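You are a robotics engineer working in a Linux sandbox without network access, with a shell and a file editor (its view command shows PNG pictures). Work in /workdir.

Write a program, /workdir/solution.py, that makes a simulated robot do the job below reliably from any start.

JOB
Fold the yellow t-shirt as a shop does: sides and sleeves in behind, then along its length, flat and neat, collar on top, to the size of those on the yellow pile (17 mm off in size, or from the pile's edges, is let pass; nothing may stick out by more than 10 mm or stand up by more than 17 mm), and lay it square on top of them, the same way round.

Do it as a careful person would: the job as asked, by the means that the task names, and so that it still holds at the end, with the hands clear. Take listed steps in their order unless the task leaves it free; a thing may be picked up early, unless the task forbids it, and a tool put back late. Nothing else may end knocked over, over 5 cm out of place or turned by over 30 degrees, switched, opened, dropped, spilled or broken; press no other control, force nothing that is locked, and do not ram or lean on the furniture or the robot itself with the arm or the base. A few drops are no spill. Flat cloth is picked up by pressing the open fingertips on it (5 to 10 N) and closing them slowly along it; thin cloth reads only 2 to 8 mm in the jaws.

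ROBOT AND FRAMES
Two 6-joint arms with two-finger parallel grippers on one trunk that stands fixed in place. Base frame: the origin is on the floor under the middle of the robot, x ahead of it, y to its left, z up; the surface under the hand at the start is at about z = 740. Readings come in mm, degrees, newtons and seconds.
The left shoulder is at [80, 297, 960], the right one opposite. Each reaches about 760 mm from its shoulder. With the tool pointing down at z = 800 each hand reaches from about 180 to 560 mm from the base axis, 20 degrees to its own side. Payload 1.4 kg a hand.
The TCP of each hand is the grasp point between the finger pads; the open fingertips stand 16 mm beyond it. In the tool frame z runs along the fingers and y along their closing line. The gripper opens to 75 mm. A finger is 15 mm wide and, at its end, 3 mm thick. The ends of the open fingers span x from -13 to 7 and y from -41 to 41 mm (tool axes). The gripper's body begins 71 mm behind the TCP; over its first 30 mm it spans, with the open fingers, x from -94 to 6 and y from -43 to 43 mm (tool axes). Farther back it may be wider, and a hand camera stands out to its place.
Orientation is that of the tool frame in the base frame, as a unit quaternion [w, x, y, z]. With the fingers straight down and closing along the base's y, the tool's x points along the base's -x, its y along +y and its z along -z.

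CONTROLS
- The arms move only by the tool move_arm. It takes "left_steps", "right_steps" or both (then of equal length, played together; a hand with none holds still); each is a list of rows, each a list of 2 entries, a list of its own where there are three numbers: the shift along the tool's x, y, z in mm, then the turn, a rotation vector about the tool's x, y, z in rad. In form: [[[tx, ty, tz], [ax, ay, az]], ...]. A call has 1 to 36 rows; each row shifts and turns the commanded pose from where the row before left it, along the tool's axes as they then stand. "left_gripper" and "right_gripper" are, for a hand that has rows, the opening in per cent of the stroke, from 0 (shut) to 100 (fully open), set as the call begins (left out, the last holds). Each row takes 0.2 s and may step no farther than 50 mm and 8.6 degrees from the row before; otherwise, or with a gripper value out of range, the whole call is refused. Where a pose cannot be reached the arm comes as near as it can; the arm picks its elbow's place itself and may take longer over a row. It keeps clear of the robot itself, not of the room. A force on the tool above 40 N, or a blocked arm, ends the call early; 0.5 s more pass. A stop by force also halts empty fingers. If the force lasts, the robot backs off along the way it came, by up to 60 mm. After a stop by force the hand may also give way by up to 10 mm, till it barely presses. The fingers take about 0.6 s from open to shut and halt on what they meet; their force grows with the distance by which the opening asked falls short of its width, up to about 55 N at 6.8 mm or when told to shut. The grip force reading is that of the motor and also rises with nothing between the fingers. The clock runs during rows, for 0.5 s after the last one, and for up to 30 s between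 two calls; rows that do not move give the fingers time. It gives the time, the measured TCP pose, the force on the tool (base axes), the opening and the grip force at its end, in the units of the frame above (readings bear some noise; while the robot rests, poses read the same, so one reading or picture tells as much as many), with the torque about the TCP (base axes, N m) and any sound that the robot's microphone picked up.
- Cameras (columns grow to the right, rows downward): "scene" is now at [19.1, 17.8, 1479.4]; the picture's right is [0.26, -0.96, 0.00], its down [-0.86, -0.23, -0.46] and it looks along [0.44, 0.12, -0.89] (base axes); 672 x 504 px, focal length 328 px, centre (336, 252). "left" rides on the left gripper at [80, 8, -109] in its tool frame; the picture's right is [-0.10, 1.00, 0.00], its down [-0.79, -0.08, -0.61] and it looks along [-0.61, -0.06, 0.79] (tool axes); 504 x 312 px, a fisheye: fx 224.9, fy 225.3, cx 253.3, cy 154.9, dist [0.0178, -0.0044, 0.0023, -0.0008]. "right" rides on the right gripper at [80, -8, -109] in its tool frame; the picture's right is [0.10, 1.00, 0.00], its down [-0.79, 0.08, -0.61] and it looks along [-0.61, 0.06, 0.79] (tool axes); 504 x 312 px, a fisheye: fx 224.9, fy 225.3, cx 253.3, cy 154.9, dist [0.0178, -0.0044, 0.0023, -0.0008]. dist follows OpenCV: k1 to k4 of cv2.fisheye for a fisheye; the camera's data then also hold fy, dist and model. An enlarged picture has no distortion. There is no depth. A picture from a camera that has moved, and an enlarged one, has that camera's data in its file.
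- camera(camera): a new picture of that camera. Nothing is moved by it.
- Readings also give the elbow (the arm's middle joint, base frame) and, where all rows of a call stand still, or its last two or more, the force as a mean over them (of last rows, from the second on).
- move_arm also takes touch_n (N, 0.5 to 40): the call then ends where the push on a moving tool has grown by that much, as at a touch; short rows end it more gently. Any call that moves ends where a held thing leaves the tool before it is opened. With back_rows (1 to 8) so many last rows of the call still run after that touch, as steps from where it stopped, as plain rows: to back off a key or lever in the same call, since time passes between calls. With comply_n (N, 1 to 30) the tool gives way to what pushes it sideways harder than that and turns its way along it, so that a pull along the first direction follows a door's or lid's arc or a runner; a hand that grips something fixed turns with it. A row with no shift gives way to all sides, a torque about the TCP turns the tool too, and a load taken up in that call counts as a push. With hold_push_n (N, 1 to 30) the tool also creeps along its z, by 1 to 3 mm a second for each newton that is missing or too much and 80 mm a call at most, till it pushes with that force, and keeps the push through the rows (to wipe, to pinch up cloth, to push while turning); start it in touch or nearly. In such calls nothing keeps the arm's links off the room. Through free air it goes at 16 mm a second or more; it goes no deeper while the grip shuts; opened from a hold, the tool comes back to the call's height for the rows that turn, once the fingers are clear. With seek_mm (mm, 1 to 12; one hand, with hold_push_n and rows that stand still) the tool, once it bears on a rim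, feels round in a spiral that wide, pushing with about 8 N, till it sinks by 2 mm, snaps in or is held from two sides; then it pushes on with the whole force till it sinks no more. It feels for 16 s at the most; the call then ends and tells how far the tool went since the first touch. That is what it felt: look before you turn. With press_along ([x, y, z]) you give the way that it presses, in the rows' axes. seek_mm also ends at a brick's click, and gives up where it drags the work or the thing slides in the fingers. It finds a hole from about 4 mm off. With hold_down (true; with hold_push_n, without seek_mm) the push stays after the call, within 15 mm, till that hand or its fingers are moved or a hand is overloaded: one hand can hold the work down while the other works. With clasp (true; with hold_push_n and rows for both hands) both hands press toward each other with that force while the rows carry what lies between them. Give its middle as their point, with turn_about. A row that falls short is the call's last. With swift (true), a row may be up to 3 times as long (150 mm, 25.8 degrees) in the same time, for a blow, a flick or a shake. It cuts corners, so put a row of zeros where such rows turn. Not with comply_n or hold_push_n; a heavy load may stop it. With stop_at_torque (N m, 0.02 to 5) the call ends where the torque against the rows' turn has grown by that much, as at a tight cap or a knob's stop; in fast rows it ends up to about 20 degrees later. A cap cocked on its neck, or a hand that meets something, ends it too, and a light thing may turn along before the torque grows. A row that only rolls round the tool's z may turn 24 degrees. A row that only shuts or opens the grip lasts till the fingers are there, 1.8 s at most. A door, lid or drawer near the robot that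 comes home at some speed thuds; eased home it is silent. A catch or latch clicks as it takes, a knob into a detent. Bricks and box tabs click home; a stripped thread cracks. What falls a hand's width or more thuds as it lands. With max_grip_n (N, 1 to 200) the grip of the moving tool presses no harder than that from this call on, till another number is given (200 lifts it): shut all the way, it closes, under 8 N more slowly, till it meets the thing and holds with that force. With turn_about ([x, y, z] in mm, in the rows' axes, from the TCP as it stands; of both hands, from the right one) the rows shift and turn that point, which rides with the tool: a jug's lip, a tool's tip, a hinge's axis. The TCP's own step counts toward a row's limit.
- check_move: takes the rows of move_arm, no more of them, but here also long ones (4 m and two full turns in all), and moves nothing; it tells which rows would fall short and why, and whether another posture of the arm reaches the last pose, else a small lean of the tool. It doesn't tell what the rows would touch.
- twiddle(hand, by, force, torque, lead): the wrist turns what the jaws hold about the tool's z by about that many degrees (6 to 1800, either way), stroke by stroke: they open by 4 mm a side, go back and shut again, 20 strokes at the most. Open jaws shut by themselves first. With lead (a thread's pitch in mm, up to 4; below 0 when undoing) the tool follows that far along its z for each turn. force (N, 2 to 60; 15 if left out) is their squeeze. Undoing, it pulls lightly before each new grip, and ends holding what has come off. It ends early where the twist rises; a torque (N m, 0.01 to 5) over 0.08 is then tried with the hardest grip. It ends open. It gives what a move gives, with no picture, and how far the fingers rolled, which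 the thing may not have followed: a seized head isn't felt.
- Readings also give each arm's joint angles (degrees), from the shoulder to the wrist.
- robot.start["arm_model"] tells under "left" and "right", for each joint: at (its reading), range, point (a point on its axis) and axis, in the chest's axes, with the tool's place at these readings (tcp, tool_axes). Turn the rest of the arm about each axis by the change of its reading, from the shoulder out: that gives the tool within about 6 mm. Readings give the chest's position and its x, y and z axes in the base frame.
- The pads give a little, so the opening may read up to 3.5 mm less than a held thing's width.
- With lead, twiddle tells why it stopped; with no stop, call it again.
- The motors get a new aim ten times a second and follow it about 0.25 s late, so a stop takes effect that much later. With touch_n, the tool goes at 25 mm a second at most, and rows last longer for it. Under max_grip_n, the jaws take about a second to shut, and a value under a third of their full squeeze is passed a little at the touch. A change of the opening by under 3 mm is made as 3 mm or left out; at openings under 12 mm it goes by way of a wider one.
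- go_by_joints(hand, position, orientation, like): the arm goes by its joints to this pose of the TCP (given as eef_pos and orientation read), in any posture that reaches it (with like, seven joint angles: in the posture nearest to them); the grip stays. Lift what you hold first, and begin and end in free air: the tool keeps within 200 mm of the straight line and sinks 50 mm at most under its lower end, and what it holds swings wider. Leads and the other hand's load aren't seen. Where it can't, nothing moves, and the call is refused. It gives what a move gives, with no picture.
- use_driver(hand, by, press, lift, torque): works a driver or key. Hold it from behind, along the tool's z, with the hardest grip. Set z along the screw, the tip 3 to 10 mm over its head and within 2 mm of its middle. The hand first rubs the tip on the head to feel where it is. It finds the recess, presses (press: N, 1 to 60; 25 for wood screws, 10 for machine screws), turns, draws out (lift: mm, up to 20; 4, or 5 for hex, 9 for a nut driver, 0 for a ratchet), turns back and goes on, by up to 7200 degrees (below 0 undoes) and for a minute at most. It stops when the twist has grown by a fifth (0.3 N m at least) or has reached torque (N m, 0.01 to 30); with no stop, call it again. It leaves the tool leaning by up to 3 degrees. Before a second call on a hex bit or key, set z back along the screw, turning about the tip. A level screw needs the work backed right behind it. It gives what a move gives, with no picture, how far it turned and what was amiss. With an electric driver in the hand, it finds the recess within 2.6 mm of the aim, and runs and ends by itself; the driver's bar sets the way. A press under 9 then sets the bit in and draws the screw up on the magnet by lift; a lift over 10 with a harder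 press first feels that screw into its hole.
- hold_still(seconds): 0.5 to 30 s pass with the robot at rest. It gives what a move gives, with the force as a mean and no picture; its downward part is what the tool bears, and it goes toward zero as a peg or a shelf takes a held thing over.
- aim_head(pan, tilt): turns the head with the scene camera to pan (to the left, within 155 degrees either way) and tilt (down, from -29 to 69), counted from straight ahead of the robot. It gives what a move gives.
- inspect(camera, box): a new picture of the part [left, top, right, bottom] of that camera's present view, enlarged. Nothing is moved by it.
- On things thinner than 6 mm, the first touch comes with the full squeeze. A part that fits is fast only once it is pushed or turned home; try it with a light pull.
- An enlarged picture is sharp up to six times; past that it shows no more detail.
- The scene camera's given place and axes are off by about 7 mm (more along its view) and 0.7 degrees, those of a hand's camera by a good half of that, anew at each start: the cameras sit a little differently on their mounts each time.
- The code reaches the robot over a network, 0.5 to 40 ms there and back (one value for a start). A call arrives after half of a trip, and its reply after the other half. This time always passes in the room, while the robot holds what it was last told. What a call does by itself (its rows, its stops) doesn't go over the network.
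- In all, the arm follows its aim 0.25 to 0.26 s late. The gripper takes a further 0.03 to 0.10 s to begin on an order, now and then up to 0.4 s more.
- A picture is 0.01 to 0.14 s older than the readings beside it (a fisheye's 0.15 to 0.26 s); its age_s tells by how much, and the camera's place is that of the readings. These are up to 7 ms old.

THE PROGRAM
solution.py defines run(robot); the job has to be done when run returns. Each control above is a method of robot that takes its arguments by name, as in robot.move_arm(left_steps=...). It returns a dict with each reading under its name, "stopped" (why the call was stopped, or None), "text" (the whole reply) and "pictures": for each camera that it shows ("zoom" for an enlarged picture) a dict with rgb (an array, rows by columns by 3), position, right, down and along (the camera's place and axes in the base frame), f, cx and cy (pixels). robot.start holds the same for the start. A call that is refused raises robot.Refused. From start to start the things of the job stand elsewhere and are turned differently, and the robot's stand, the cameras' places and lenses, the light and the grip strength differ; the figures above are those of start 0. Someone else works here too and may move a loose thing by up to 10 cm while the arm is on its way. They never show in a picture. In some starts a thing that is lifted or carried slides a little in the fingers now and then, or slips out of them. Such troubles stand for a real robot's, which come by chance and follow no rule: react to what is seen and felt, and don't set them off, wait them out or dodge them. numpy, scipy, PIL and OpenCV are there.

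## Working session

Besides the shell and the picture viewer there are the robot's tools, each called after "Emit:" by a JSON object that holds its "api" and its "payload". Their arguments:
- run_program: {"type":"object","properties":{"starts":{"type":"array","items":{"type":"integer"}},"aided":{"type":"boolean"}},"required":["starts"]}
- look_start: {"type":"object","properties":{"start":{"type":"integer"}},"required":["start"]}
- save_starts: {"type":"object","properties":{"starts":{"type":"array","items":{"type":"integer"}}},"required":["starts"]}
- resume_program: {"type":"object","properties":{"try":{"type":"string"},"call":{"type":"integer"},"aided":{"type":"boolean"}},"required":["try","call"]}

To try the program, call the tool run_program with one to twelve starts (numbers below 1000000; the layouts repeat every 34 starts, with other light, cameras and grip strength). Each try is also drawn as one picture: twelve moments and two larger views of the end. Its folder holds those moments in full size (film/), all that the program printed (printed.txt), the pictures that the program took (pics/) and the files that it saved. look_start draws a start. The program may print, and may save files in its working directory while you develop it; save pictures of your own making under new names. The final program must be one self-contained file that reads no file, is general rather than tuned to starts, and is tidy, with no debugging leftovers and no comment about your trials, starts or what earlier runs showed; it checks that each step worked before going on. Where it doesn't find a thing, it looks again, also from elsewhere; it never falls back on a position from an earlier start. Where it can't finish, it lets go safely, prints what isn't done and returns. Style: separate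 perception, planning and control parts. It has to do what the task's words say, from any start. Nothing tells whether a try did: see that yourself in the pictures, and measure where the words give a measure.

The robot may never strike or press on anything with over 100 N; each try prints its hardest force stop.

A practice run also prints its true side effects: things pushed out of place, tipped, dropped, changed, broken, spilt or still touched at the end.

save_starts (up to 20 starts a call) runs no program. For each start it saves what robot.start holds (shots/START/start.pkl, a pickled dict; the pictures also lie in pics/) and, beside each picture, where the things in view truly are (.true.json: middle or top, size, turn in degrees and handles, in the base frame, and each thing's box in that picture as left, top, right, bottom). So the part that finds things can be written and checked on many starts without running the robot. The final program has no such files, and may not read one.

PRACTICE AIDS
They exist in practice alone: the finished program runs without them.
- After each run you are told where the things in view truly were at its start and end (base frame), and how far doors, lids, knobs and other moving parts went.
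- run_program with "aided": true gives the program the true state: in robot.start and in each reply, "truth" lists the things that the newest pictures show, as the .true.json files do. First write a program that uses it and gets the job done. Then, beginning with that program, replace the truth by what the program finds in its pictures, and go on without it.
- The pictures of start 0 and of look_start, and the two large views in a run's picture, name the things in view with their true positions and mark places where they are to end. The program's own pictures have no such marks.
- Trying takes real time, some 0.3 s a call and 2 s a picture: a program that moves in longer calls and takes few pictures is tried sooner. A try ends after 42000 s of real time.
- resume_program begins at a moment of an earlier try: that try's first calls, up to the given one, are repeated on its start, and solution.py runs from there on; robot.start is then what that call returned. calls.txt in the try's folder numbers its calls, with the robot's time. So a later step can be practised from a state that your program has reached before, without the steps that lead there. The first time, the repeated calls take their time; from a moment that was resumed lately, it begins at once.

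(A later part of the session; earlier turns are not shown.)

```bash
cd /workdir; sed -n 1,520p solution.py
```

```text
"""Folds the yellow t-shirt as a shop does and lays it square on the pile.

The shirt is turned, laid on its face with one side folded in, folded on the other side and along its length, and then
drawn onto the pile, squared up and patted flat. Lengths are in mm and angles in degrees; joint angles and rotation
vectors are in radians. The parts of this file: geometry, perception, planning (arms, cloth), control, and the job.
"""
import contextlib
import copy
from dataclasses import astuple, dataclass, replace

import cv2
import numpy as np
from scipy import ndimage
from scipy.optimize import least_squares
from scipy.spatial import cKDTree
from scipy.spatial.transform import Rotation as Rot


class Setback(Exception):
    """A step has gone wrong; another look and another try may mend it."""


# ---------------------------------------------------------------- geometry

def wrap(degrees):
    return (degrees + 180) % 360 - 180


def direction(degrees):
    return np.array([np.cos(np.radians(degrees)), np.sin(np.radians(degrees))])


def bearing(way):
    return np.degrees(np.arctan2(way[..., 1], way[..., 0]))


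def rotated(point, degrees):
    return point[0] * direction(degrees) + point[1] * direction(degrees + 90)


def rectangle(u0, u1, half_width):
    return np.array([(u0, half_width), (u0, -half_width), (u1, -half_width), (u1, half_width)], float)


def mirrored(half):
    """The whole outline from its left half, which ends on the middle line."""
    return np.vstack([half, np.array(half[-2::-1]) * (1, -1)])


def along_outline(outline, spacing):
    return np.vstack([np.linspace(a, b, max(1, int(np.linalg.norm(b - a) / spacing)), endpoint=False)
                      for a, b in zip(outline, np.roll(outline, -1, 0))])


def signed_area(ring):
    return (ring[:, 0] * np.roll(ring[:, 1], -1) - ring[:, 1] * np.roll(ring[:, 0], -1)).sum() / 2


def outward_normals(ring, reach):
    tangent = np.roll(ring, -reach, 0) - np.roll(ring, reach, 0)
    tangent /= np.linalg.norm(tangent, axis=1, keepdims=True) + 1e-9
    return np.sign(signed_area(ring)) * tangent[:, ::-1] * (1, -1)


def line_fit(x, y):
    """Slope and offset of a line through the points, little swayed by bumps."""
    fit = np.polyfit(x, y, 1)
    for _ in range(5):
        fit = np.polyfit(x, y, 1, w=1 / np.hypot(1, (y - np.polyval(fit, x)) / 3))
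    return fit


class Frame:
    """A shirt's place on the table: u runs toward the collar from the middle of the other end, v to the left."""

    def __init__(self, origin, angle):
        self.origin, self.angle = np.array(origin, float), float(angle)
        self.u, self.v = direction(angle), direction(angle + 90)

    @classmethod
    def through(cls, point, xy, angle):
        """The frame at this angle whose point (u, v) lies at xy."""
        return cls(xy - rotated(point, angle), angle)

    def at(self, u, v):
        return self.origin + np.multiply.outer(u, self.u) + np.multiply.outer(v, self.v)

    def put(self, points):
        return self.at(*np.moveaxis(np.asarray(points, float), -1, 0))

    def local(self, xy):
        return (np.asarray(xy) - self.origin) @ np.array([self.u, self.v]).T

    def moved(self, shift, turn=0.0, about=(0, 0)):
        """The frame with its point `about` shifted along u and v, and turned about that point."""
        return Frame.through(about, self.put(np.add(about, shift)), self.angle + turn)


TABLE_Z = 740.0
PLATE = np.array([[-120.0, -415.0, 820.0], [163.0, 415.0, 882.0]])      # the box that carries the arms

OPEN_MIDDLE = (216.0, 0.0)
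OPEN_OUTLINE = mirrored([(0, 164.5), (259, 165), (261, 169), (251, 195), (252, 204), (330, 256), (339, 255), (363, 216),
                         (388, 170), (406, 127), (430, 65), (442, 53), (433, 42), (428, 22), (427, 0)])
FIRST_FOLD = np.array([(0.0, 96.0), (418.0, 99.0)])        # its line, on the shirt lying face down
FLAPPED_OUTLINE = np.vstack([FIRST_FOLD, OPEN_OUTLINE[OPEN_OUTLINE[:, 1] < 80]])

FOLDED_LENGTH, FOLDED_WIDTH = 229.0, 189.0
FOLDED_MIDDLE = (112.0, 0.0)
PILE_OUTLINE = mirrored([(1, 50), (9, 85), (25, 91), (200, 91), (204, 88), (213, 62), (221, 50), (214, 38), (210, 0)])
PILE_MIDDLE = (113.0, -1.0)
PILE_TOP_Z, PILE_RIM_Z = 782.0, 768.0       # where cloth comes to lie on the pile, and where its outline is widest
PRINT_HEIGHT = 22.0                         # of the folded shirt's print over what the shirt lies on


# ---------------------------------------------------------------- perception

class Camera:
    """A picture with its lens and its pose in the base frame."""

    def __init__(self, picture):
        self.rgb = picture["rgb"]
        self.position = np.array(picture["position"], float)
        axes = np.array([picture["right"], picture["down"], picture["along"]], float).T
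        self.axes = Rot.from_matrix(axes).as_matrix()
        self.focal = np.array([picture["f"], picture.get("fy", picture["f"])], float)
        self.centre = np.array([picture["cx"], picture["cy"]], float) - 0.5
        self.dist = np.array(picture["dist"]) if picture.get("model") == "fisheye" else None

    def moved(self, change, pivot):
        """The camera shifted by change[:3] and turned by the rotation vector change[3:] about the pivot."""
        other, turn = copy.copy(self), Rot.from_rotvec(change[3:]).as_matrix()
        other.position = pivot + turn @ (self.position - pivot) + change[:3]
        other.axes = turn @ self.axes
        return other

    def _bend(self, angle):
        return 1 + sum(k * angle ** (2 * i + 2) for i, k in enumerate(self.dist))

    def project(self, points):
        local = (np.asarray(points, float) - self.position) @ self.axes
        if self.dist is None:
            return self.centre + self.focal * local[..., :2] / local[..., 2:]
        radius = np.linalg.norm(local[..., :2], axis=-1, keepdims=True) + 1e-9
        angle = np.arctan2(radius, local[..., 2:])
        return self.centre + self.focal * local[..., :2] / radius * angle * self._bend(angle)

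    def pixels(self, xy, z):
        return self.project(np.concatenate([xy, np.full_like(xy[..., :1], z)], -1)).astype(np.float32)

    def local_rays(self, pixels):
        flat = (np.asarray(pixels, float) - self.centre) / self.focal
        if self.dist is None:
            rays = np.concatenate([flat, np.ones_like(flat[..., :1])], -1)
            return rays / np.linalg.norm(rays, axis=-1, keepdims=True)
        angle = radius = np.linalg.norm(flat, axis=-1, keepdims=True) + 1e-9
        for _ in range(5):
            angle = radius / self._bend(angle)
        return np.concatenate([flat / radius * np.sin(angle), np.cos(angle)], -1)

    def hit(self, local_rays, z):
        """Where rays meet the level plane at height z."""
        rays = local_rays @ self.axes.T
        return self.position[:2] + rays[:, :2] * ((z - self.position[2]) / np.minimum(rays[:, 2], -0.02))[:, None]

    def seen_at(self, xy, z, plane):
        """Where points at height z appear in a view from above that is drawn for the height of the plane."""
        foot, height = self.position[:2], self.position[2]
        return foot + (xy - foot) * (height - plane) / (height - z)


class Grid:
    """The cells of a view from above: rows run against x, columns against y."""

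    X, Y, CELL = (960, 60), (700, -760), 1.5

    def __init__(self):
        x, y = np.arange(*self.X, -self.CELL), np.arange(*self.Y, -self.CELL)
        self.xy = np.stack(np.meshgrid(x, y, indexing="ij"), -1)

    def index(self, xy):
        """(column, row) of base-frame points."""
        return (self.xy[0, 0] - xy)[..., ::-1] / self.CELL

    def point(self, index):
        return self.xy[0, 0] - self.CELL * np.asarray(index, float)[..., ::-1]

    def fill(self, polygon):
        mask = np.zeros(self.xy.shape[:2], np.uint8)
        cv2.fillPoly(mask, [np.round(self.index(polygon) * 16).astype(np.int32)], 1, shift=4)
        return mask > 0

    def sample(self, image, xy):
        at = self.index(xy)
        return ndimage.map_coordinates(image, [at[..., 1], at[..., 0]], order=1, mode="nearest")

    def area(self, mask):
        return mask.sum() * self.CELL ** 2

    def contour(self, mask):
        contours, _ = cv2.findContours(mask.astype(np.uint8), cv2.RETR_EXTERNAL, cv2.CHAIN_APPROX_NONE)
        return self.point(max(contours, key=len)[:, 0])

    def distance(self, mask):
        """The signed distance to the edge of the mask, below zero inside."""
        mask = mask.astype(np.uint8)
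        outside = cv2.distanceTransform(1 - mask, cv2.DIST_L2, cv2.DIST_MASK_PRECISE)
        inside = cv2.distanceTransform(mask, cv2.DIST_L2, cv2.DIST_MASK_PRECISE)
        return cv2.GaussianBlur((outside - inside + mask - 0.5) * self.CELL, (0, 0), 1.0)


GRID = Grid()


def linear_light(rgb, blur):
    """The logarithm of each colour's light with the tone curve undone, so that sun and shade differ by a constant."""
    level = cv2.GaussianBlur(rgb.astype(np.float32), (0, 0), blur)
    return np.log((level + 6) / (268 - level))


def yellowness(rgb):
    light = linear_light(rgb, 0.8)
    return light[..., 1] - light[..., 2]


def brightness(rgb, blur=0.8):
    return cv2.GaussianBlur(rgb.max(2).astype(np.float32), (0, 0), blur)


def cloth_level(values):
    """The yellowness half way between the table's and the cloth's."""
    level = 0.8
    for _ in range(3):
        if min((values > level).sum(), (values < level).sum()) < 50:
            break
        level = (np.median(values[values > level]) + np.median(values[values < level])) / 2
    return float(np.clip(level, 0.55, 1.15))


def ink(rgb):
    """1 on the shirt's print, which is darker and less red than the cloth round it; 0 on cloth, table and robot."""
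    light = linear_light(rgb, 1.0)
    red, yellow = light[..., 0] - light[..., 1], light[..., 1] - light[..., 2]
    cloth = (yellow > 0.8) & (light[..., 0] > -1.15)
    if not cloth.any():
        return np.zeros_like(red)
    pale = np.clip((np.median(red[cloth]) - red - 0.15) / 0.3, 0, 1)
    coloured = np.clip((yellow - 0.2 * np.median(yellow[cloth])) / 0.1, 0, 1)
    return pale * coloured * (light[..., 1] < np.percentile(light[..., 1][cloth], 80))


def edge_rays(camera):
    """Rays (camera axes) down to the places where cloth meets table, leaving out the dark robot."""
    yellow, bright = yellowness(camera.rgb), brightness(camera.rgb)
    level = cloth_level(yellow[bright > 70])
    cloth = yellow > level
    if not (cloth & (bright > 70)).any():
        return np.zeros((0, 3))
    usable = ~ndimage.binary_dilation(bright < 0.5 * np.percentile(bright[cloth & (bright > 70)], 25), iterations=4)
    pixels = []
    for axis, (a, b) in enumerate(((np.s_[:, :-1], np.s_[:, 1:]), (np.s_[:-1], np.s_[1:]))):
        rows, columns = np.nonzero((cloth[a] != cloth[b]) & usable[a])
        found = np.c_[columns, rows].astype(float)
        first, second = yellow[a][rows, columns], yellow[b][rows, columns]
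        found[:, axis] += (level - first) / (second - first)
        pixels.append(found)
    rays = camera.local_rays(np.vstack(pixels))
    return rays[rays @ camera.axes[2] < -0.15]


def register(camera, field, z, prior, pivot):
    """Move the camera till the cloth edges that it sees lie on those of the distance field.

    Gives the move, its covariance, and which edge points then agree.
    """
    rays = edge_rays(camera)
    rays = rays[np.abs(GRID.sample(field, camera.hit(rays, z))) < 80]
    rays = rays[::max(1, len(rays) // 500)]
    change, belief = np.zeros(6), np.linalg.inv(prior)
    if len(rays) < 30:
        return change, prior, np.zeros(1, bool)

    def gaps(move):
        return GRID.sample(field, camera.moved(move, pivot).hit(rays, z))

    for width in (40, 30, 20, 14, 10, 7, 5, 4, 3, 2.5, 2, 2, 2):
        gap = gaps(change)
        slope = np.array([(gaps(change + step) - gap) / step.sum() for step in np.diag([0.3] * 3 + [0.001] * 3)]).T
        noise = np.maximum(np.linalg.norm(slope[:, 3:], axis=1) / camera.focal[0], 1.0)
        weight = 1 / (1 + (gap / noise / width) ** 2) ** 2 / (2 * noise * width) ** 2
        normal = slope.T @ (weight[:, None] * slope) + belief
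        change = change - np.linalg.solve(normal, slope.T @ (weight * gap) + belief @ change)
    return change, np.linalg.inv(normal), np.abs(gap) < 2.5 * noise


def steadied(camera, earlier, pile):
    """A hand's camera, moved till the table round the pile lies as in an earlier picture from about the same place."""
    pixels = np.stack(np.meshgrid(np.arange(12, 492, 3), np.arange(12, 300, 3)), -1).reshape(-1, 2)
    rays = earlier.local_rays(pixels)
    rim = earlier.pixels(along_outline(pile.put(rectangle(-70, 300, 165)), 20), PILE_TOP_Z)
    off_pile = np.array([cv2.pointPolygonTest(rim, (float(x), float(y)), False) < 0 for x, y in pixels])
    off_fingers = (np.abs(pixels[:, 0] - 260) > 170) | (pixels[:, 1] < 105)
    usable = off_pile & off_fingers & (rays[:, 2] > np.cos(np.radians(58))) & (rays @ earlier.axes[2] < -0.3)
    if usable.sum() < 300:
        return camera
    columns, rows = pixels[usable].T
    points = np.c_[earlier.hit(rays[usable], TABLE_Z), np.full(usable.sum(), TABLE_Z)]
    move, freedom = np.zeros(6), np.r_[6, 6, 6, [0.04] * 3]
    for blur in 10, 4, 1.5:
        then, now = (brightness(rgb, blur) - brightness(rgb, 3 * blur) for rgb in (earlier.rgb, camera.rgb))
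        wanted = then[rows, columns]

        def gaps(x):
            at = camera.moved(x * freedom, camera.position).project(points)
            seen = ndimage.map_coordinates(now, at.T[::-1], order=1, mode="nearest")
            return np.r_[3 * (seen - wanted) / (wanted.std() + 1e-3), x]

        move = least_squares(gaps, move, loss="soft_l1", max_nfev=20).x
    return camera.moved(move * freedom, camera.position) if np.abs(move).max() < 5 else camera


def fingertip_pixel(camera, expected):
    """The point of the dark finger near the expected pixel, or None where it doesn't stand out."""
    left, top = np.round(expected).astype(int) - 24
    window = brightness(camera.rgb, 0.7)[top:top + 60, left:left + 49]
    finger, ground = np.percentile(window[-15:], 10), np.percentile(window[:8], 10)
    labels, _ = ndimage.label(window < (finger + ground) / 2)
    if ground < 1.7 * finger + 10 or not labels[-1].any():
        return None
    rows, columns = np.nonzero(labels == np.bincount(labels[-1])[1:].argmax() + 1)
    point = rows <= rows.min() + 2
    if rows.min() < 3 or point.sum() > 24:
        return None
    return np.array([columns[point].mean() + left, rows.min() + top])


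class View:
    """A picture (of the polygon) redrawn from above, as if all that it shows lay at height z."""

    def __init__(self, camera, z, polygon=None):
        self.camera, self.z, self.polygon, self.pixels = camera, z, polygon, camera.pixels(GRID.xy, z)
        self.seen = self.render(np.ones(camera.rgb.shape[:2], np.float32)) > 0.999
        yellow = self.render(yellowness(camera.rgb))
        colour = cv2.GaussianBlur(self.render(camera.rgb.astype(np.float32)), (0, 0), 2)
        lit = colour.max(2) > 45
        cloth = (yellow > cloth_level(yellow[lit])) & lit & (colour[..., 1] > 0.56 * colour[..., 0])
        self.cloth = ndimage.binary_fill_holes(ndimage.binary_opening(cloth, iterations=2))

    def render(self, image):
        return cv2.remap(image, self.pixels, None, cv2.INTER_LINEAR)

    def patch(self, polygon, where=True):
        """The patch of cloth that covers most of the polygon; empty if there is none."""
        labels, _ = ndimage.label(self.cloth & where)
        counts = np.bincount(labels[GRID.fill(polygon)], minlength=2)[1:]
        return (labels == counts.argmax() + 1) & (counts.max() > 500)

    def shows_all_of(self, mask):
        return self.seen[ndimage.binary_dilation(mask, iterations=3)].all()


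def match_outline(evidence, outline, angles):
    """The frame in which the outline holds most of the evidence and has least of it around."""
    step, size, middle = 4, 60, (outline[:, 0].max() / 2, 0)
    coarse = cv2.resize(evidence.astype(np.float32), None, fx=1 / step, fy=1 / step, interpolation=cv2.INTER_AREA)
    coarse = cv2.copyMakeBorder(coarse, size, size, size, size, cv2.BORDER_CONSTANT, value=-0.5)
    matches = []
    for angle in angles:
        shape = Frame((0, 0), angle).put(outline - middle)
        body = np.zeros((2 * size + 1, 2 * size + 1), np.uint8)
        cv2.fillPoly(body, [np.round(size - shape[:, ::-1] / (GRID.CELL * step)).astype(np.int32)], 1)
        rim = cv2.dilate(body, np.ones((7, 7), np.uint8)) - body
        _, score, _, place = cv2.minMaxLoc(cv2.matchTemplate(coarse, body - rim.astype(np.float32), cv2.TM_CCORR))
        matches.append((score, angle, place))
    _, angle, place = max(matches)
    return Frame.through(middle, GRID.point((np.array(place) + 0.5) * step), angle)


def find_pile(view, shirt):
    """The frame of the pile's top shirt, or None. What lies in the polygon `shirt` is left out."""
    camera = view.camera
    plate = rectangle(*PLATE[:, 0], PLATE[1, 1])
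    unknown = ndimage.binary_dilation(GRID.fill(camera.seen_at(shirt, TABLE_Z, view.z)), iterations=5)
    unknown |= GRID.fill(camera.seen_at(plate, PLATE[1, 2], view.z))
    rough = match_outline(np.where(unknown, -0.1, view.cloth - 0.5), PILE_OUTLINE, range(-90, 90, 4))
    field, points = GRID.distance(view.cloth & ~unknown), along_outline(PILE_OUTLINE, 4)
    rim = rough.put(points)
    facing = ((camera.position[:2] - rim) * outward_normals(rim, 3)).sum(1) > 0
    clear = GRID.sample(GRID.distance(unknown), rim) > 20
    if clear.mean() < 0.4:
        return None

    def gaps(x):
        """Sides that face the camera stand out from the table at their foot, and less exactly."""
        edge = Frame(x[:2], x[2]).put(points)
        edge[facing] = camera.seen_at(edge[facing], TABLE_Z + 4, view.z)
        return (GRID.sample(field, edge) * np.where(facing, 0.3, 1.0))[clear]

    x = np.r_[rough.origin, rough.angle]
    for width in (12, 3):
        x = least_squares(gaps, x, loss="cauchy", f_scale=width, x_scale=[1, 1, 0.4]).x
    return Frame(x[:2], x[2]) if (np.abs(gaps(x)) < 6).mean() > 0.75 else None


class Shirt:
    """The shirt as it was seen at one stage of the folding."""

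    def __init__(self, stage, view, mask):
        self.stage, self.view, self.mask, self.field = stage, view, mask, GRID.distance(mask)

    def _cells(self, frame, u, v):
        return GRID.sample(self.mask.astype(np.float32), frame.at(*np.meshgrid(u, v, indexing="ij"))) > 0.5

    def side_edge(self, frame, side, u_range):
        """u and v along the cloth's left (side 1) or right (side -1) edge."""
        u, v = np.arange(*u_range, dtype=float), np.arange(-300.0, 300.0)
        cells = self._cells(frame, u, v)
        return u[cells.any(1)], side * np.where(cells[cells.any(1)], side * v, -np.inf).max(1)

    def end_edge(self, frame, end, v_range):
        """v and u along the cloth's collar end (end 1) or other end (end -1)."""
        u, v = np.arange(-60.0, 520.0), np.arange(*v_range, dtype=float)
        cells = self._cells(frame, u, v).T
        return v[cells.any(1)], end * np.where(cells[cells.any(1)], end * u, -np.inf).max(1)


class SpreadShirt(Shirt):
    """A shirt lying wide. Its outline is bent smoothly onto the cloth's edge, to tell where each point has got to."""

    KNOTS = np.array([(u, v) for u in (0, 110, 220, 330, 440) for v in (-260, -130, 0, 130, 260)], float)
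    FREEDOM = np.r_[40, 25, 25, [9] * len(KNOTS)]

    def __init__(self, stage, view, mask, guess):
        super().__init__(stage, view, mask)
        self.guess, self.weights = guess, np.zeros((len(self.FREEDOM), 2))
        points, edge = along_outline(stage.outline, 5), guess.local(GRID.contour(mask))
        edge, edge_normals, basis = edge[::3], outward_normals(edge, 4)[::3], self._basis(points)
        for width in (30, 30, 20, 20, 14, 10, 10, 7, 7, 5, 5, 4, 4):
            bent = points + basis @ self.weights
            normals = outward_normals(bent, 1)
            ours, theirs = np.c_[bent, width * normals], np.c_[edge, width * edge_normals]
            i = np.r_[np.arange(len(bent)), cKDTree(ours).query(theirs)[1]]
            j = np.r_[cKDTree(theirs).query(ours)[1], np.arange(len(edge))]
            gaps = np.linalg.norm(edge[j] - bent[i], axis=1)
            trust = 1 / (1 + (gaps / width) ** 2) / width
            ways = np.vstack([normals[i], 0.15 * normals[i, ::-1] * (1, -1)]) * np.tile(trust, 2)[:, None]
            rows = (np.tile(basis[i], (2, 1))[:, :, None] * ways[:, None]).reshape(len(ways), -1)
            wanted = (np.tile(edge[j] - points[i], (2, 1)) * ways).sum(1)
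            self.weights = np.linalg.solve(rows.T @ rows + 4 * np.eye(rows.shape[1]), rows.T @ wanted).reshape(-1, 2)
        self.fits = (gaps < 8).mean() > 0.72 and np.abs(self.weights[1:]).max() < 3.5
        hem, collar = self.at((0, 0)), self.at((430, 0))
        self.frame = Frame(hem, guess.angle + wrap(bearing(collar - hem) - guess.angle))

    def _basis(self, points):
        bumps = np.exp(-((points[..., None, :] - self.KNOTS) ** 2).sum(-1) / (2 * 110 ** 2))
        return np.concatenate([np.ones_like(points[..., :1]), (points - (220, 0)) / 200, bumps], -1) * self.FREEDOM

    def at(self, points):
        points = np.asarray(points, float)
        return self.guess.put(points + self._basis(points) @ self.weights)


class FoldedShirt(Shirt):
    """A shirt with both sides folded in: its frame runs along them."""

    def __init__(self, stage, view, mask, guess):
        super().__init__(stage, view, mask)
        length = stage.outline[:, 0].max()
        frame = Frame.through((length / 2, 0), GRID.xy[mask].mean(0), guess.angle)
        for _ in range(3):
            slope, offset = np.mean([line_fit(*self.side_edge(frame, side, (20, length - 45))) for side in (1, -1)], 0)
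            frame = frame.moved((0, offset), np.degrees(np.arctan(slope)))
            frame = frame.moved((np.median(self.end_edge(frame, -1, (-70, 70))[1]), 0))
        self.frame = Frame(frame.origin, wrap(frame.angle))
        self.sides = {side: self.side_edge(frame, side, (10, length - 35)) for side in (1, -1)}
        self.collar_end = self.end_edge(frame, 1, (-85, 85))
        self.length = np.percentile(self.collar_end[1], 95)
        self.width = np.median(self.sides[1][1]) - np.median(self.sides[-1][1])
        self.fits = abs(self.length - length) < 50 and abs(self.width - FOLDED_WIDTH) < 40
        ring = frame.local(GRID.contour(mask))
        self.rim = np.c_[ring, outward_normals(ring, 5)][::2]

    def side_at(self, side, u):
        return float(np.interp(u, *self.sides[side]))


class Packet(FoldedShirt):
    """The fully folded shirt. Where its edges don't stand out, it is followed by its print."""

    PRINT_U, PRINT_V = (6, 170), (-57, 58)

    def __init__(self, stage, view, mask, guess):
        super().__init__(stage, view, mask, guess)
        # A thick thing seen at a slant looks larger than it is; two heights together leave its true outline.
        self.field = GRID.distance(mask & View(view.camera, view.z - 4).cloth & View(view.camera, view.z + 4).cloth)
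        self.template = self._print(view.camera, ink(view.camera.rgb), self.frame, TABLE_Z + PRINT_HEIGHT, 0)

    def _print(self, camera, image, frame, z, margin):
        u, v = (np.arange(a - margin, b + margin, GRID.CELL) for a, b in (self.PRINT_U, self.PRINT_V))
        pixels = camera.pixels(frame.at(*np.meshgrid(u, v, indexing="ij")), z)
        return cv2.GaussianBlur(cv2.remap(image, pixels, None, cv2.INTER_LINEAR), (0, 0), 1.2)

    def find_print(self, camera, guess, reach=45, turn=24):
        """The shirt's frame on the pile as its print tells it, or None."""
        image, found = ink(camera.rgb), []
        for angle in np.arange(-turn, turn + 1, 1.5):
            frame = guess.moved((0, 0), angle, FOLDED_MIDDLE)
            seen = self._print(camera, image, frame, PILE_TOP_Z + PRINT_HEIGHT, reach)
            scores = np.nan_to_num(cv2.matchTemplate(seen, self.template, cv2.TM_CCOEFF_NORMED))
            _, score, _, place = cv2.minMaxLoc(scores)
            found.append((score, frame.angle, *frame.put(np.array(place[::-1]) * GRID.CELL - reach + FOLDED_MIDDLE)))
        found = np.array(found)
        _, angle, *middle = np.average(found, 0, np.exp((found[:, 0] - found[:, 0].max()) / 0.015))
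        return Frame.through(FOLDED_MIDDLE, middle, angle) if found[:, 0].max() > 0.45 else None

    def find_on_pile(self, camera, bare, guess):
        """The shirt's frame on the pile, seen from above, or None. `bare` is the distance field of the pile alone.

        The print gives a first idea, though creases falsify its angle. Unless the shirt hangs far over, the outlines
        of shirt and pile together then have to make the one that is seen.
```

```bash
cd /workdir; cmp solution.py dev/final_038.py && echo same; sed -n 520,1010p solution.py
```

```text
same
        of shirt and pile together then have to make the one that is seen.
        """
        printed = self.find_print(camera, guess)
        if printed is None or GRID.sample(bare, printed.put(PACKET.outline)).max() > 60:
            return printed
        rays = edge_rays(camera)
        heights = np.interp(printed.local(camera.hit(rays, PILE_TOP_Z + 12))[:, 0], (150, 215), (PRINT_HEIGHT - 2, 7))
        edge = printed.local(camera.hit(rays, PILE_TOP_Z + heights)) - FOLDED_MIDDLE
        to_pile = GRID.sample(bare, camera.hit(rays, PILE_RIM_Z))
        near = np.nonzero((np.minimum(to_pile, GRID.sample(self.field, self.frame.put(edge + FOLDED_MIDDLE))) < 25)
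                          & (to_pile > -8))[0]
        if len(near) < 100:
            return printed
        edge, to_pile = edge[near[::len(near) // 100]], to_pile[near[::len(near) // 100]]
        steps = np.arange(-20, 21, 2.0)
        moves = np.stack(np.meshgrid(steps, steps, steps), -1).reshape(-1, 3)
        (u, v), (cos, sin) = np.moveaxis(edge - moves[:, None, :2], -1, 0), direction(moves[:, 2:])
        points = np.stack([u * cos + v * sin, v * cos - u * sin], -1)
        gaps = np.minimum(GRID.sample(self.field, self.frame.put(points + FOLDED_MIDDLE)), to_pile)
        doubts = np.c_[moves / (6, 6, 10), wrap(moves[:, 2] + printed.angle - guess.angle) / 8]
        costs = 12 * np.log1p((gaps / 5) ** 2).mean(1) + (doubts ** 2).sum(1) / 2
        move = np.average(moves, 0, np.exp(costs.min() - costs))
        return printed.moved(move[:2], move[2], FOLDED_MIDDLE)


@dataclass(eq=False)
class Stage:
    """A stage of the folding: the shirt's outline, the height at which it shows, and how it is measured."""
    name: str
    outline: np.ndarray
    z: float
    kind: type


OPEN = Stage("open", OPEN_OUTLINE, TABLE_Z + 2, SpreadShirt)
FLAPPED = Stage("folded on one side", FLAPPED_OUTLINE, TABLE_Z + 2, SpreadShirt)
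STRIP = Stage("folded on both sides", rectangle(0, 430, FOLDED_WIDTH / 2), TABLE_Z + 6, FoldedShirt)
PACKET = Stage("folded", rectangle(0, 225, FOLDED_WIDTH / 2), TABLE_Z + 14, Packet)


def follow_edges(view, mask, rim, guess, reach, turn):
    """The frame in which the rim (u, v, outward normal) lies on the cloth's edge, or None. The robot may hide some."""
    bright = view.render(brightness(view.camera.rgb, 1.0))
    dark = ndimage.binary_dilation(bright < 0.5 * np.percentile(bright[mask], 25), iterations=3) & ~mask
    field, dark, points, normals = GRID.distance(mask), dark.astype(np.float32), rim[:, :2], rim[:, 2:]

    def place(x):
        return guess.moved(x[:2], x[2], points.mean(0))

    def gaps(x):
        hidden = GRID.sample(dark, place(x).put(points + 5 * normals)) > 0.5
        return np.where(hidden, 4.0, GRID.sample(field, place(x).put(points)))

    def fit(x, width):
        return least_squares(gaps, x, loss="cauchy", f_scale=width, x_scale=[1, 1, 0.6], max_nfev=15)

    shifts = (-0.6 * reach, 0, 0.6 * reach)
    starts = sorted(((du, dv, angle) for du in shifts for dv in shifts for angle in (-turn / 2, turn / 2)),
                    key=lambda x: np.minimum(np.abs(gaps(x)), 25).sum())
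    x = fit(min((fit(x, 6) for x in starts[:3]), key=lambda result: result.cost).x, 2.5).x
    sound = (np.abs(gaps(x)) < 3.5).mean() > 0.35 and np.hypot(*x[:2]) < 1.6 * reach and abs(x[2]) < 2 * turn
    return place(x) if sound else None


class Eyes:
    """Finds the shirt and the pile with the scene camera."""

    AIMS = ((-10, 60), (-24, 64), (4, 56), (-10, 60))      # of the head: pan and tilt

    def __init__(self, robot):
        self.robot, self.scene, self.pile, self.pile_view = robot, None, None, None
        self.alarmed = False

    def close_up(self, polygon, z):
        """An enlarged picture of the polygon."""
        pixels, size = self.scene.pixels(polygon, z), np.array(self.scene.rgb.shape[1::-1])
        half = min((np.ptp(pixels, axis=0) / size).max(), 1) * size / 2
        middle = np.clip((pixels.max(0) + pixels.min(0)) / 2, half, size - half)
        box = [int(x) for x in np.r_[middle - half, middle + half]]
        return Camera(self.robot.inspect(camera="scene", box=box)["pictures"]["zoom"])

    def _view(self, polygon, z):
        return View(self.close_up(polygon, z), z, polygon)

    def _off_pile(self):
        return True if self.pile is None else ~GRID.fill(self.pile.put(rectangle(-14, 234, 106)))

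    def glimpse(self, stage, guess):
        """The patch of cloth that lies where the shirt is guessed to be."""
        around = rectangle(-60, stage.outline[:, 0].max() + 60, 300 if stage.kind is SpreadShirt else 200)
        view = self._view(guess.put(around), stage.z)
        return Shirt(stage, view, view.patch(guess.put(stage.outline), self._off_pile()))

    def _measure(self, stage, guess):
        """The shirt near the guess, if it lies there as it should at this stage; else None."""
        seen = self.glimpse(stage, guess)
        fullness = GRID.area(seen.mask) / abs(signed_area(stage.outline))
        if not (0.72 < fullness < 1.25 and seen.view.shows_all_of(seen.mask)):
            return None
        shirt = stage.kind(stage, seen.view, seen.mask, guess)
        return shirt if shirt.fits else None

    def search(self, stages):
        """Look all over the table for the pile, and for the shirt at one of the (stage, angles)."""
        for pan, tilt in self.AIMS:
            self.robot.aim_head(pan=pan, tilt=tilt)
            self.scene = Camera(self.robot.camera(camera="scene")["pictures"]["scene"])
            for stage, angles in stages:
                rough = match_outline((View(self.scene, stage.z).cloth & self._off_pile()) - 0.5, stage.outline, angles)
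                pile = find_pile(View(self.scene, PILE_RIM_Z), rough.put(stage.outline))
                self.pile = pile or self.pile
                shirt = self.pile and self._measure(stage, rough)
                if shirt:
                    return shirt
        raise Setback("the shirt can't be found lying flat" if self.pile else "the pile can't be found")

    def find(self, places):
        """The shirt at one of the (stage, frame), or wherever else it has got to."""
        for stage, frame in places:
            shirt = self._measure(stage, frame)
            if shirt:
                return shirt
        return self.search([(stage, frame.angle + np.arange(-40, 41, 4)) for stage, frame in places])

    def measure_pile(self, packet):
        """Look closely at the pile. Gives False if it isn't where it was, after searching for it."""
        self.pile_view = self._view(self.pile.put(rectangle(-120, 350, 220)), PILE_RIM_Z)
        pile = find_pile(self.pile_view, packet.frame.put(rectangle(0, packet.length, packet.width / 2 + 5)))
        if pile is None:
            self.search([(PACKET, [packet.frame.angle])])
        self.pile = pile or self.pile
        return pile is not None

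    def check_unmoved(self, view):
        """Make sure that no cloth has come to lie where the view showed none. Twice in a row, it is only the light."""
        bare = view.seen & GRID.fill(view.polygon) & (GRID.distance(view.cloth) > 8)
        new = ndimage.binary_opening(self._view(view.polygon, view.z).cloth & bare, iterations=2)
        self.alarmed = GRID.area(new) > 1500 and not self.alarmed
        if self.alarmed:
            raise Setback("something on the table has been moved")

    def follow(self, shirt, part, guess, reach, turn):
        """The frame of a folded shirt that is being pulled, from a part of its rim that is on the table; or None."""
        rim = shirt.rim[part(*shirt.rim[:, :2].T)]
        view = self._view(guess.put(rim[:, :2].mean(0) + rectangle(-160, 160, 160)), shirt.stage.z)
        mask = view.patch(guess.put(rim[:, :2].mean(0) + rectangle(-50, 50, 50)))
        found = follow_edges(view, mask, rim, guess, reach, turn) if mask.any() else None
        return found


# ---------------------------------------------------------------- planning: the arms

HANDS = ("left", "right")
OTHER = {"left": "right", "right": "left"}
SIDE = {"left": 1, "right": -1}
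UP = np.array([0.0, 0.0, 1.0])
TIP, TIP_HALF_WIDTH = np.array([-2.0, 0.0, 16.0]), 8.0      # the middle of the fingers' ends, in tool axes
JOINT_LIMITS = np.radians([[-130, 130], [-60, 105], [34, 152], [-81, 81], [12, 168], [-112, 112]])
JOINT_STEP = 0.25                                           # the most that a joint turns in one row
# Balls (link, x, y, z, radius) that hold an arm: upper arm, forearm, wrist and hand, each in its own axes.
ARM_BALLS = np.array([[0, 0, 0, 0, 50], [0, 65, 0, 2, 44], [0, 132, 0, 0, 50], [0, 201, 0, 0, 48], [0, 280, 0, 2, 60],
                      [1, 61, 0, 26, 46], [1, 31, 0, 58, 85], [1, 115, 0, 10, 40], [1, 162, 0, 0, 30],
                      [1, 211, 0, 18, 42], [1, 250, 0, -22, 39], [2, 14, 0, -2, 49], [2, 96, 0, 24, 35],
                      [3, 85, 0, -118, 18], [3, 40, 0, -115, 10], [3, -85, 53, -64, 15], [3, -85, -53, -64, 15],
                      [3, -46, 0, -159, 32], [3, -44, 0, -100, 35], [3, -15, 45, -48, 15], [3, -15, -45, -48, 15],
                      [3, -3, 30, 0, 10], [3, -3, -30, 0, 10]])
# Balls (x, y, z, radius; tool axes) that must stay off the table: the camera, the gripper's body and the wrist.
HAND_BALLS = np.array([[80, 0, -109, 27], [40, 0, -115, 12], [-88, 37, -80, 10], [-88, -37, -80, 10],
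                       [0, 37, -80, 10], [0, -37, -80, 10], [-44, 0, -140, 45], [-44, 0, -205, 52]], float)
ARM_GAP, PLATE_GAP, SHOULDER_GAP = 38.0, 18.0, 68.0       # the last from the shoulder's upright axis


def quaternion_matrix(q):
    return Rot.from_quat([q[1], q[2], q[3], q[0]]).as_matrix()


def cross(a, b):
    return a[..., [1, 2, 0]] * b[..., [2, 0, 1]] - a[..., [2, 0, 1]] * b[..., [1, 2, 0]]


def ball_gaps(a, b):
    return np.linalg.norm(a[:, None] - b[None], axis=2) - ARM_BALLS[:, 4, None] - ARM_BALLS[:, 4]


@dataclass
class Goal:
    """Where the fingertips are to be, and how the hand should stand.

    The jaws close across the heading. Lean points the fingers along the heading; tilt raises the left finger.
    Slack 0 holds tilt and heading fast, slack 1 lets them yield to the reach; the lean always yields.
    A firm goal (1) keeps an edge that was pinched at this lean pointing along the heading, whatever else yields.
    All of the hand but the fingers stays over the floor.
    """
    tip: np.ndarray
    heading: float
    lean: float = 0.0
    tilt: float = 0.0
    slack: float = 0.0
    floor: float = TABLE_Z
    firm: float = 0.0

    def toward(self, other, share):
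        return Goal(*(a + (b - a) * share for a, b in zip(astuple(self), astuple(other))))

    def but(self, shift=(0, 0, 0), **changes):
        return replace(self, tip=self.tip + np.asarray(shift, float), **changes)

    def rows_to(self, other, step):
        """How many rows the way to the other goal takes, at this many mm a row."""
        turn = np.abs(np.subtract(astuple(other)[1:4], astuple(self)[1:4])).max()
        return max(1, int(np.ceil(max(np.linalg.norm(other.tip - self.tip) / step, turn / 6) - 0.05)))


class Chain:
    """One arm's joints and links."""

    JOINTS = [0, 1, 3, 4, 5, 6]

    def __init__(self, start, hand):
        model = start["arm_model"][hand]
        chest_axes, chest = np.array(start["chest axes"]), np.array(start["chest position"])
        self.zero = np.radians(np.array(model["at"])[self.JOINTS])
        self.points = np.array(model["point"])[self.JOINTS] @ chest_axes + chest
        axes = np.array(model["axis"])[self.JOINTS] @ chest_axes
        self.axes = axes / np.linalg.norm(axes, axis=1, keepdims=True)
        self.tcp = np.array(start[hand + "_eef_pos"], float)
        self.tool = quaternion_matrix(start[hand + "_orientation"])
        self.side, self.base = SIDE[hand], self.points[0, :2]
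        self.shoulder = np.array([[*self.base, PLATE[1, 2]], [*self.base, PLATE[1, 2] + 120]])
        self.shift, self.offsets = np.zeros(3), np.zeros(6)      # of the true arm from the one that is read

    def forward(self, q, shift=0.0):
        """TCP, tool axes, and a point on and the axis of each joint."""
        turn, place, points, axes = np.eye(3), np.zeros(3) + shift, [], []
        for axis, point, angle in zip(self.axes, self.points, q - self.zero):
            points.append(turn @ point + place)
            axes.append(turn @ axis)
            turn = turn @ cv2.Rodrigues(axis * angle)[0]
            place = points[-1] - turn @ point
        return turn @ self.tcp + place, turn @ self.tool, np.array(points), np.array(axes)

    def tip(self, q):
        tcp, tool, _, _ = self.forward(q, self.shift)
        return tcp + tool @ TIP - UP * TIP_HALF_WIDTH * abs(tool[2, 0])

    def goal(self, q, like):
        """The goal that this posture fulfils, otherwise like the given one."""
        tool = self.forward(q)[1]
        heading = like.heading + wrap(np.degrees(np.arctan2(-tool[0, 1], tool[1, 1])) - like.heading)
        return replace(like, tip=self.tip(q), heading=heading, lean=np.degrees(np.arctan2(-tool[2, 0], -tool[2, 2])),
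                       tilt=np.degrees(np.arcsin(tool[2, 1])))

    def balls(self, q):
        """The centres of the ARM_BALLS, as the robot itself reckons them."""
        tcp, tool, points, axes = self.forward(q - self.offsets)
        along = np.diff(points[1:5], axis=0)
        along /= np.linalg.norm(along, axis=1, keepdims=True)
        frames = np.r_[np.stack([along, np.tile(axes[1], (3, 1)), cross(along, axes[1])], -1), [tool]]
        link = ARM_BALLS[:, 0]
        return np.r_[points[1:4], [tcp]][link] + np.einsum("kij,kj->ki", frames[link], ARM_BALLS[:, 1:4])

    def _goal_misses(self, q, goal):
        """Pairs of a weighted miss and its slope: of the fingertips' place, the hand's stance, and the floor."""
        tcp, tool, points, axes = self.forward(q, self.shift)
        end = tcp + tool @ TIP
        tip = end - UP * TIP_HALF_WIDTH * abs(tool[2, 0])
        yield from zip((tip - goal.tip) / 0.3, cross(axes, end - points).T / 0.3)
        ahead, left = np.r_[direction(goal.heading), 0], np.r_[direction(goal.heading + 90), 0]
        tilt, lean = np.radians(goal.tilt), np.radians(goal.lean)
        upright = UP * np.cos(tilt) - left * np.sin(tilt)
        if goal.firm > 0.5:
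            edge = tool[:, 2] * np.sin(lean) - tool[:, 0] * np.cos(lean)
            right_angles = (tool[:, 1], upright, 6), (edge, left, 1), (edge, UP, 5)
        else:
            right_angles = ((tool[:, 1], upright, 0.7 + 14 * goal.slack), (tool[:, 1], ahead, 3 + 12 * goal.slack),
                            (tool[:, 2], ahead * np.cos(lean) + upright * np.sin(lean), 15))
        for axis, normal, give in right_angles:
            yield axis @ normal / np.radians(give), cross(axes, axis) @ normal / np.radians(give)
        centres = tcp + HAND_BALLS[:, :3] @ tool.T
        for centre, room in zip(centres, centres[:, 2] - goal.floor - HAND_BALLS[:, 3] - 10):
            if room < 0:
                yield room, cross(axes, centre - points) @ UP

    def _robot_misses(self, q, other, before, caution):
        """Pairs of a weighted miss and its slope: of the joints' limits, and the gaps to trunk and other arm."""
        beyond = q - self.offsets - np.clip(q - self.offsets, *(JOINT_LIMITS + caution * np.radians([3, -3])).T)
        if before is not None:
            beyond += q - np.clip(q, before - JOINT_STEP, before + JOINT_STEP)
        yield from zip(beyond / 0.005, np.diag(beyond != 0) / 0.005)
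        tcp, _, points, axes = self.forward(q, self.shift)
        if other is None and tcp[0] > 360:
            return
        own = self.balls(q)
        for box, gap in (PLATE, PLATE_GAP), (self.shoulder, SHOULDER_GAP):
            ways = own - np.clip(own, *box)
            ways[~ways.any(1)] = (1e-3, 0, 0)
            rooms = np.linalg.norm(ways, axis=1) - ARM_BALLS[:, 4] - gap - 8 * caution
            for i in np.nonzero((rooms < 0) & (ARM_BALLS[:, 0] == 3))[0]:
                yield rooms[i], cross(axes, own[i] - points) @ ways[i] / np.linalg.norm(ways[i])
        if other is not None:
            rooms = ball_gaps(own, other) - ARM_GAP - 12 * caution
            for i in np.nonzero(rooms.min(1) < 0)[0]:
                way, moving = own[i] - other[rooms[i].argmin()], np.arange(6) < (2, 3, 4, 6)[ARM_BALLS[i, 0]]
                yield rooms[i].min() / 2, cross(axes, own[i] - points) @ way / np.linalg.norm(way) * moving / 2

    def _rough_posture(self, goal):
        toward = bearing(goal.tip[:2] - self.base)
        roll = np.clip(wrap(goal.heading - toward), -105, 105)
        return np.radians([toward * np.sign(self.axes[0, 2]), 35, 95, 40, 90, roll * self.side])

    def solve(self, goal, q=None, other=None, before=None, caution=0):
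        """The posture that best meets the goal, and its cost (under 10 is good).

        It keeps clear of the other arm's balls, the more so with caution, and within a row of the posture before.
        """
        q, damping, step = self._rough_posture(goal) if q is None else q, 2.0, np.ones(6)
        for _ in range(60):
            pairs = [*self._goal_misses(q, goal), *self._robot_misses(q, other, before, caution)]
            misses, slopes = map(np.array, zip(*pairs))
            if np.abs(step).max() < 3e-4:
                break
            step = -np.linalg.solve(slopes.T @ slopes + damping * np.eye(6), slopes.T @ misses)
            step *= min(1.0, 0.15 / (np.abs(step).max() + 1e-12))
            q, damping = q + step, damping * 1.18
        return q, float(misses @ misses)

    def cost(self, goals):
        """How hard it is to meet these goals one after the other."""
        q, total = None, 0.0
        for goal in goals:
            q, cost = self.solve(goal, q)
            total += cost
        return total


def solve_both(chains, goals, postures, steady=False, caution=0):
    """The postures with those of the hands that have goals renewed, clear of each other. Steady: within one row."""
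    before, postures = postures if steady else {}, dict(postures)
    for hand, goal in goals.items():
        postures[hand], _ = chains[hand].solve(goal, postures.get(hand), None, before.get(hand), caution)
    for turn in range(4):
        balls = {hand: chains[hand].balls(postures[hand]) for hand in HANDS}
        if ball_gaps(*balls.values()).min() > ARM_GAP - 4 + 12 * caution:
            break
        for i, (hand, goal) in enumerate(goals.items()):
            clear, _ = chains[hand].solve(goal, postures[hand], balls[OTHER[hand]], before.get(hand), caution)
            halfway = len(goals) > 1 and turn == i == 0
            postures[hand] = (clear + postures[hand]) / 2 if halfway else clear
            balls[hand] = chains[hand].balls(postures[hand])
    return postures


# ---------------------------------------------------------------- planning: the cloth

PARK = {"left": Goal(np.array([150.0, 540, 1000]), 70, 10, slack=1),
        "right": Goal(np.array([90.0, -540, 1000]), -82, 10, slack=1)}
THINNEST, THICKEST = 0.8, 13.0      # what the jaws read with cloth between them
BOTH_LAYERS = 2.55                  # and at least with the shirt's front and back
GYRATION = 80.0                     # the folded shirt's radius of gyration
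SWING_PIVOT = (240, 0)              # what it turns about if its folded end is pulled aside
SKEWS = {0: 0, 8: 1.5, 13: 2.5, 18: 4.5}   # how far askew a tow may end, and what that is reckoned to cost


def above(xy, height):
    return np.r_[xy, TABLE_Z + height]


@dataclass
class Pinch:
    """How cloth is taken up: the open fingertips press on it at the goal, and close."""
    goal: Goal
    opening: float = 40.0
    scoop: np.ndarray = None        # how the hand shifts while they close, if it is steered then
    least: float = THINNEST         # a thinner hold lacks a layer
    deeper: tuple = (0, 0, 0)       # how the goal shifts after a miss,
    wider: float = 6.0              # and how the opening grows
    thick: bool = False             # the fingers come down on many layers
    clear: tuple = (0, 0, 0)        # the way aside that frees a finger from under them

    def again(self):
        return replace(self, goal=self.goal.but(self.deeper), opening=self.opening + self.wider,
                       least=0.96 * self.least)


@dataclass
class Hold:
    """A pinch that has taken, and how the hand then stood."""
    pinch: Pinch
    stance: Goal

    @property
    def xy(self):
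        return self.stance.tip[:2]

    def finger(self, side):
        """Where the left (side 1) or right (side -1) finger came down."""
        goal = self.pinch.goal
        return goal.tip[:2] + side * self.pinch.opening / 2 * direction(goal.heading + 90)


class Turn:
    """Turns the open shirt on the table, held at the ends of a diagonal, till its collar points to the right."""

    stage = OPEN
    ANGLE, HEIGHT, DIAGONAL, STEPS = -84.0, 6.0, -42.0, 6
    SPOTS = {"left": [(30, 135)], "right": [(362, -165), (325, -205), (280, -185), (230, -135)]}
    LEANS = {"left": 5, "right": 20}

    def __init__(self, shirt, pile, chains):
        self.start, self.end = shirt.frame, self._place(shirt)
        self.frames = self._frames(pile)
        self.pinches = {hand: Pinch(self._easiest_goal(shirt, hand, chains[hand])) for hand in HANDS}
        self.pinches["left"].least = BOTH_LAYERS
        self.away = [{hand: UP * 55 for hand in HANDS}]

    @classmethod
    def _place(cls, shirt):
        return Frame.through(OPEN_MIDDLE, (np.clip(shirt.frame.put(OPEN_MIDDLE)[0], 470, 490), 165), cls.ANGLE)

    @classmethod
    def is_needed(cls, shirt):
        off = np.linalg.norm(cls._place(shirt).put(OPEN_MIDDLE) - shirt.frame.put(OPEN_MIDDLE))
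        return off > 70 or abs(shirt.frame.angle - cls.ANGLE) > 14

    def _frames(self, pile):
        """The shirt's places on its way: it is shifted mostly along the held diagonal, and keeps off the pile."""
        angles = np.linspace(self.start.angle, self.end.angle, self.STEPS + 1)
        ways = direction((angles[1:] + angles[:-1]) / 2 + self.DIAGONAL).T
        ease = [np.outer(way, way) + 0.12 * np.eye(2) for way in ways]
        rim, edge = cKDTree(along_outline(pile.put(rectangle(-6, 223, 95)), 10)), along_outline(OPEN_OUTLINE, 10)
        frames, middle = [self.start], self.start.put(OPEN_MIDDLE)
        for i, angle in enumerate(angles[1:-1]):
            middle = middle + ease[i] @ np.linalg.solve(sum(ease[i:]), self.end.put(OPEN_MIDDLE) - middle)
            places = [Frame.through(OPEN_MIDDLE, middle + (0, aside), angle) for aside in range(0, 121, 6)]
            frames.append(next((frame for frame in places if rim.query(frame.put(edge))[0].min() > 30), places[-1]))
            middle = frames[-1].put(OPEN_MIDDLE)
        return frames + [self.end]

    def _way(self, goal):
        """The goals of a hand that starts at this one."""
        spot = self.start.local(goal.tip[:2])
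        return [Goal(above(frame.put(spot), self.HEIGHT), goal.heading + frame.angle - self.start.angle, goal.lean,
                     slack=0.6 * (frame is not self.start)) for frame in self.frames]

    def _easiest_goal(self, shirt, hand, chain):
        options = []
        for spot in self.SPOTS[hand]:
            goals = [Goal(above(shirt.at(spot), 2), heading, self.LEANS[hand]) for heading in range(-100, 141, 20)]
            options.append(min(((chain.cost(self._way(goal)[::3]), goal) for goal in goals), key=lambda x: x[0]))
            if options[-1][0] < 25:
                break
        return min(options, key=lambda option: option[0])[1]

    def route(self, holds):
        ways = [self._way(replace(holds[hand].pinch.goal, tip=holds[hand].stance.tip)) for hand in HANDS]
        return [dict(zip(HANDS, goals)) for goals in zip(*ways)]


class Flip:
    """Lifts the shirt by the line of its first fold and lays it on its face, so that this side falls on its back."""

    stage, end = FLAPPED, Frame.through(OPEN_MIDDLE, (530, 70), -135)
    SPOTS = {"left": (26, -96), "right": (394, -99)}
    STRETCH, LEAN = 16.0, 12.0
    LAYING = ((362, 380), (362, 352), (300, 320), (215, 240), (45, 42))      # how far short of the end, and how high

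    def __init__(self, shirt):
        self.start, self.aim = shirt.frame, self.end.moved((0, -27))      # the hanging cloth lands beyond the aim
        self.pinches = {hand: Pinch(Goal(above(shirt.at(spot), 2), self.start.angle + 180, self.LEAN),
                                    least=BOTH_LAYERS, deeper=np.r_[3 * SIDE[hand] * self.start.u, 0])
                        for hand, spot in self.SPOTS.items()}
        self.away = [{hand: np.r_[12 * self.end.v, 55] for hand in HANDS}]

    def _line(self, holds, frame, height, slack=1.0):
        """Both hands on the fold's line of a shirt in this frame, holding it taut."""
        span = np.linalg.norm(holds["left"].xy - holds["right"].xy) + self.STRETCH
        spots = {"left": (26, 92), "right": (26 + span, 96)}
        return {hand: Goal(above(frame.put(spot), height), frame.angle + 180, self.LEAN, slack=slack)
                for hand, spot in spots.items()}

    def rise(self, holds):
        low, top = self.start.moved((0, -152)), self.aim.moved((0, -self.LAYING[0][0]))
        route = [{hand: hold.pinch.goal.but(np.r_[20 * self.start.v, 60], slack=0.5) for hand, hold in holds.items()}]
        for shift, turn, height in (0.15, 0.1, 190), (0.5, 0.5, 310), (1, 1, self.LAYING[0][1]):
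            middle = (1 - shift) * low.put(OPEN_MIDDLE) + shift * top.put(OPEN_MIDDLE)
            frame = Frame.through(OPEN_MIDDLE, middle, (1 - turn) * low.angle + turn * top.angle)
            route.append(self._line(holds, frame, height))
        return route

    def descent(self, holds):
        route = [self._line(holds, self.aim.moved((0, -short)), height) for short, height in self.LAYING[1:]]
```

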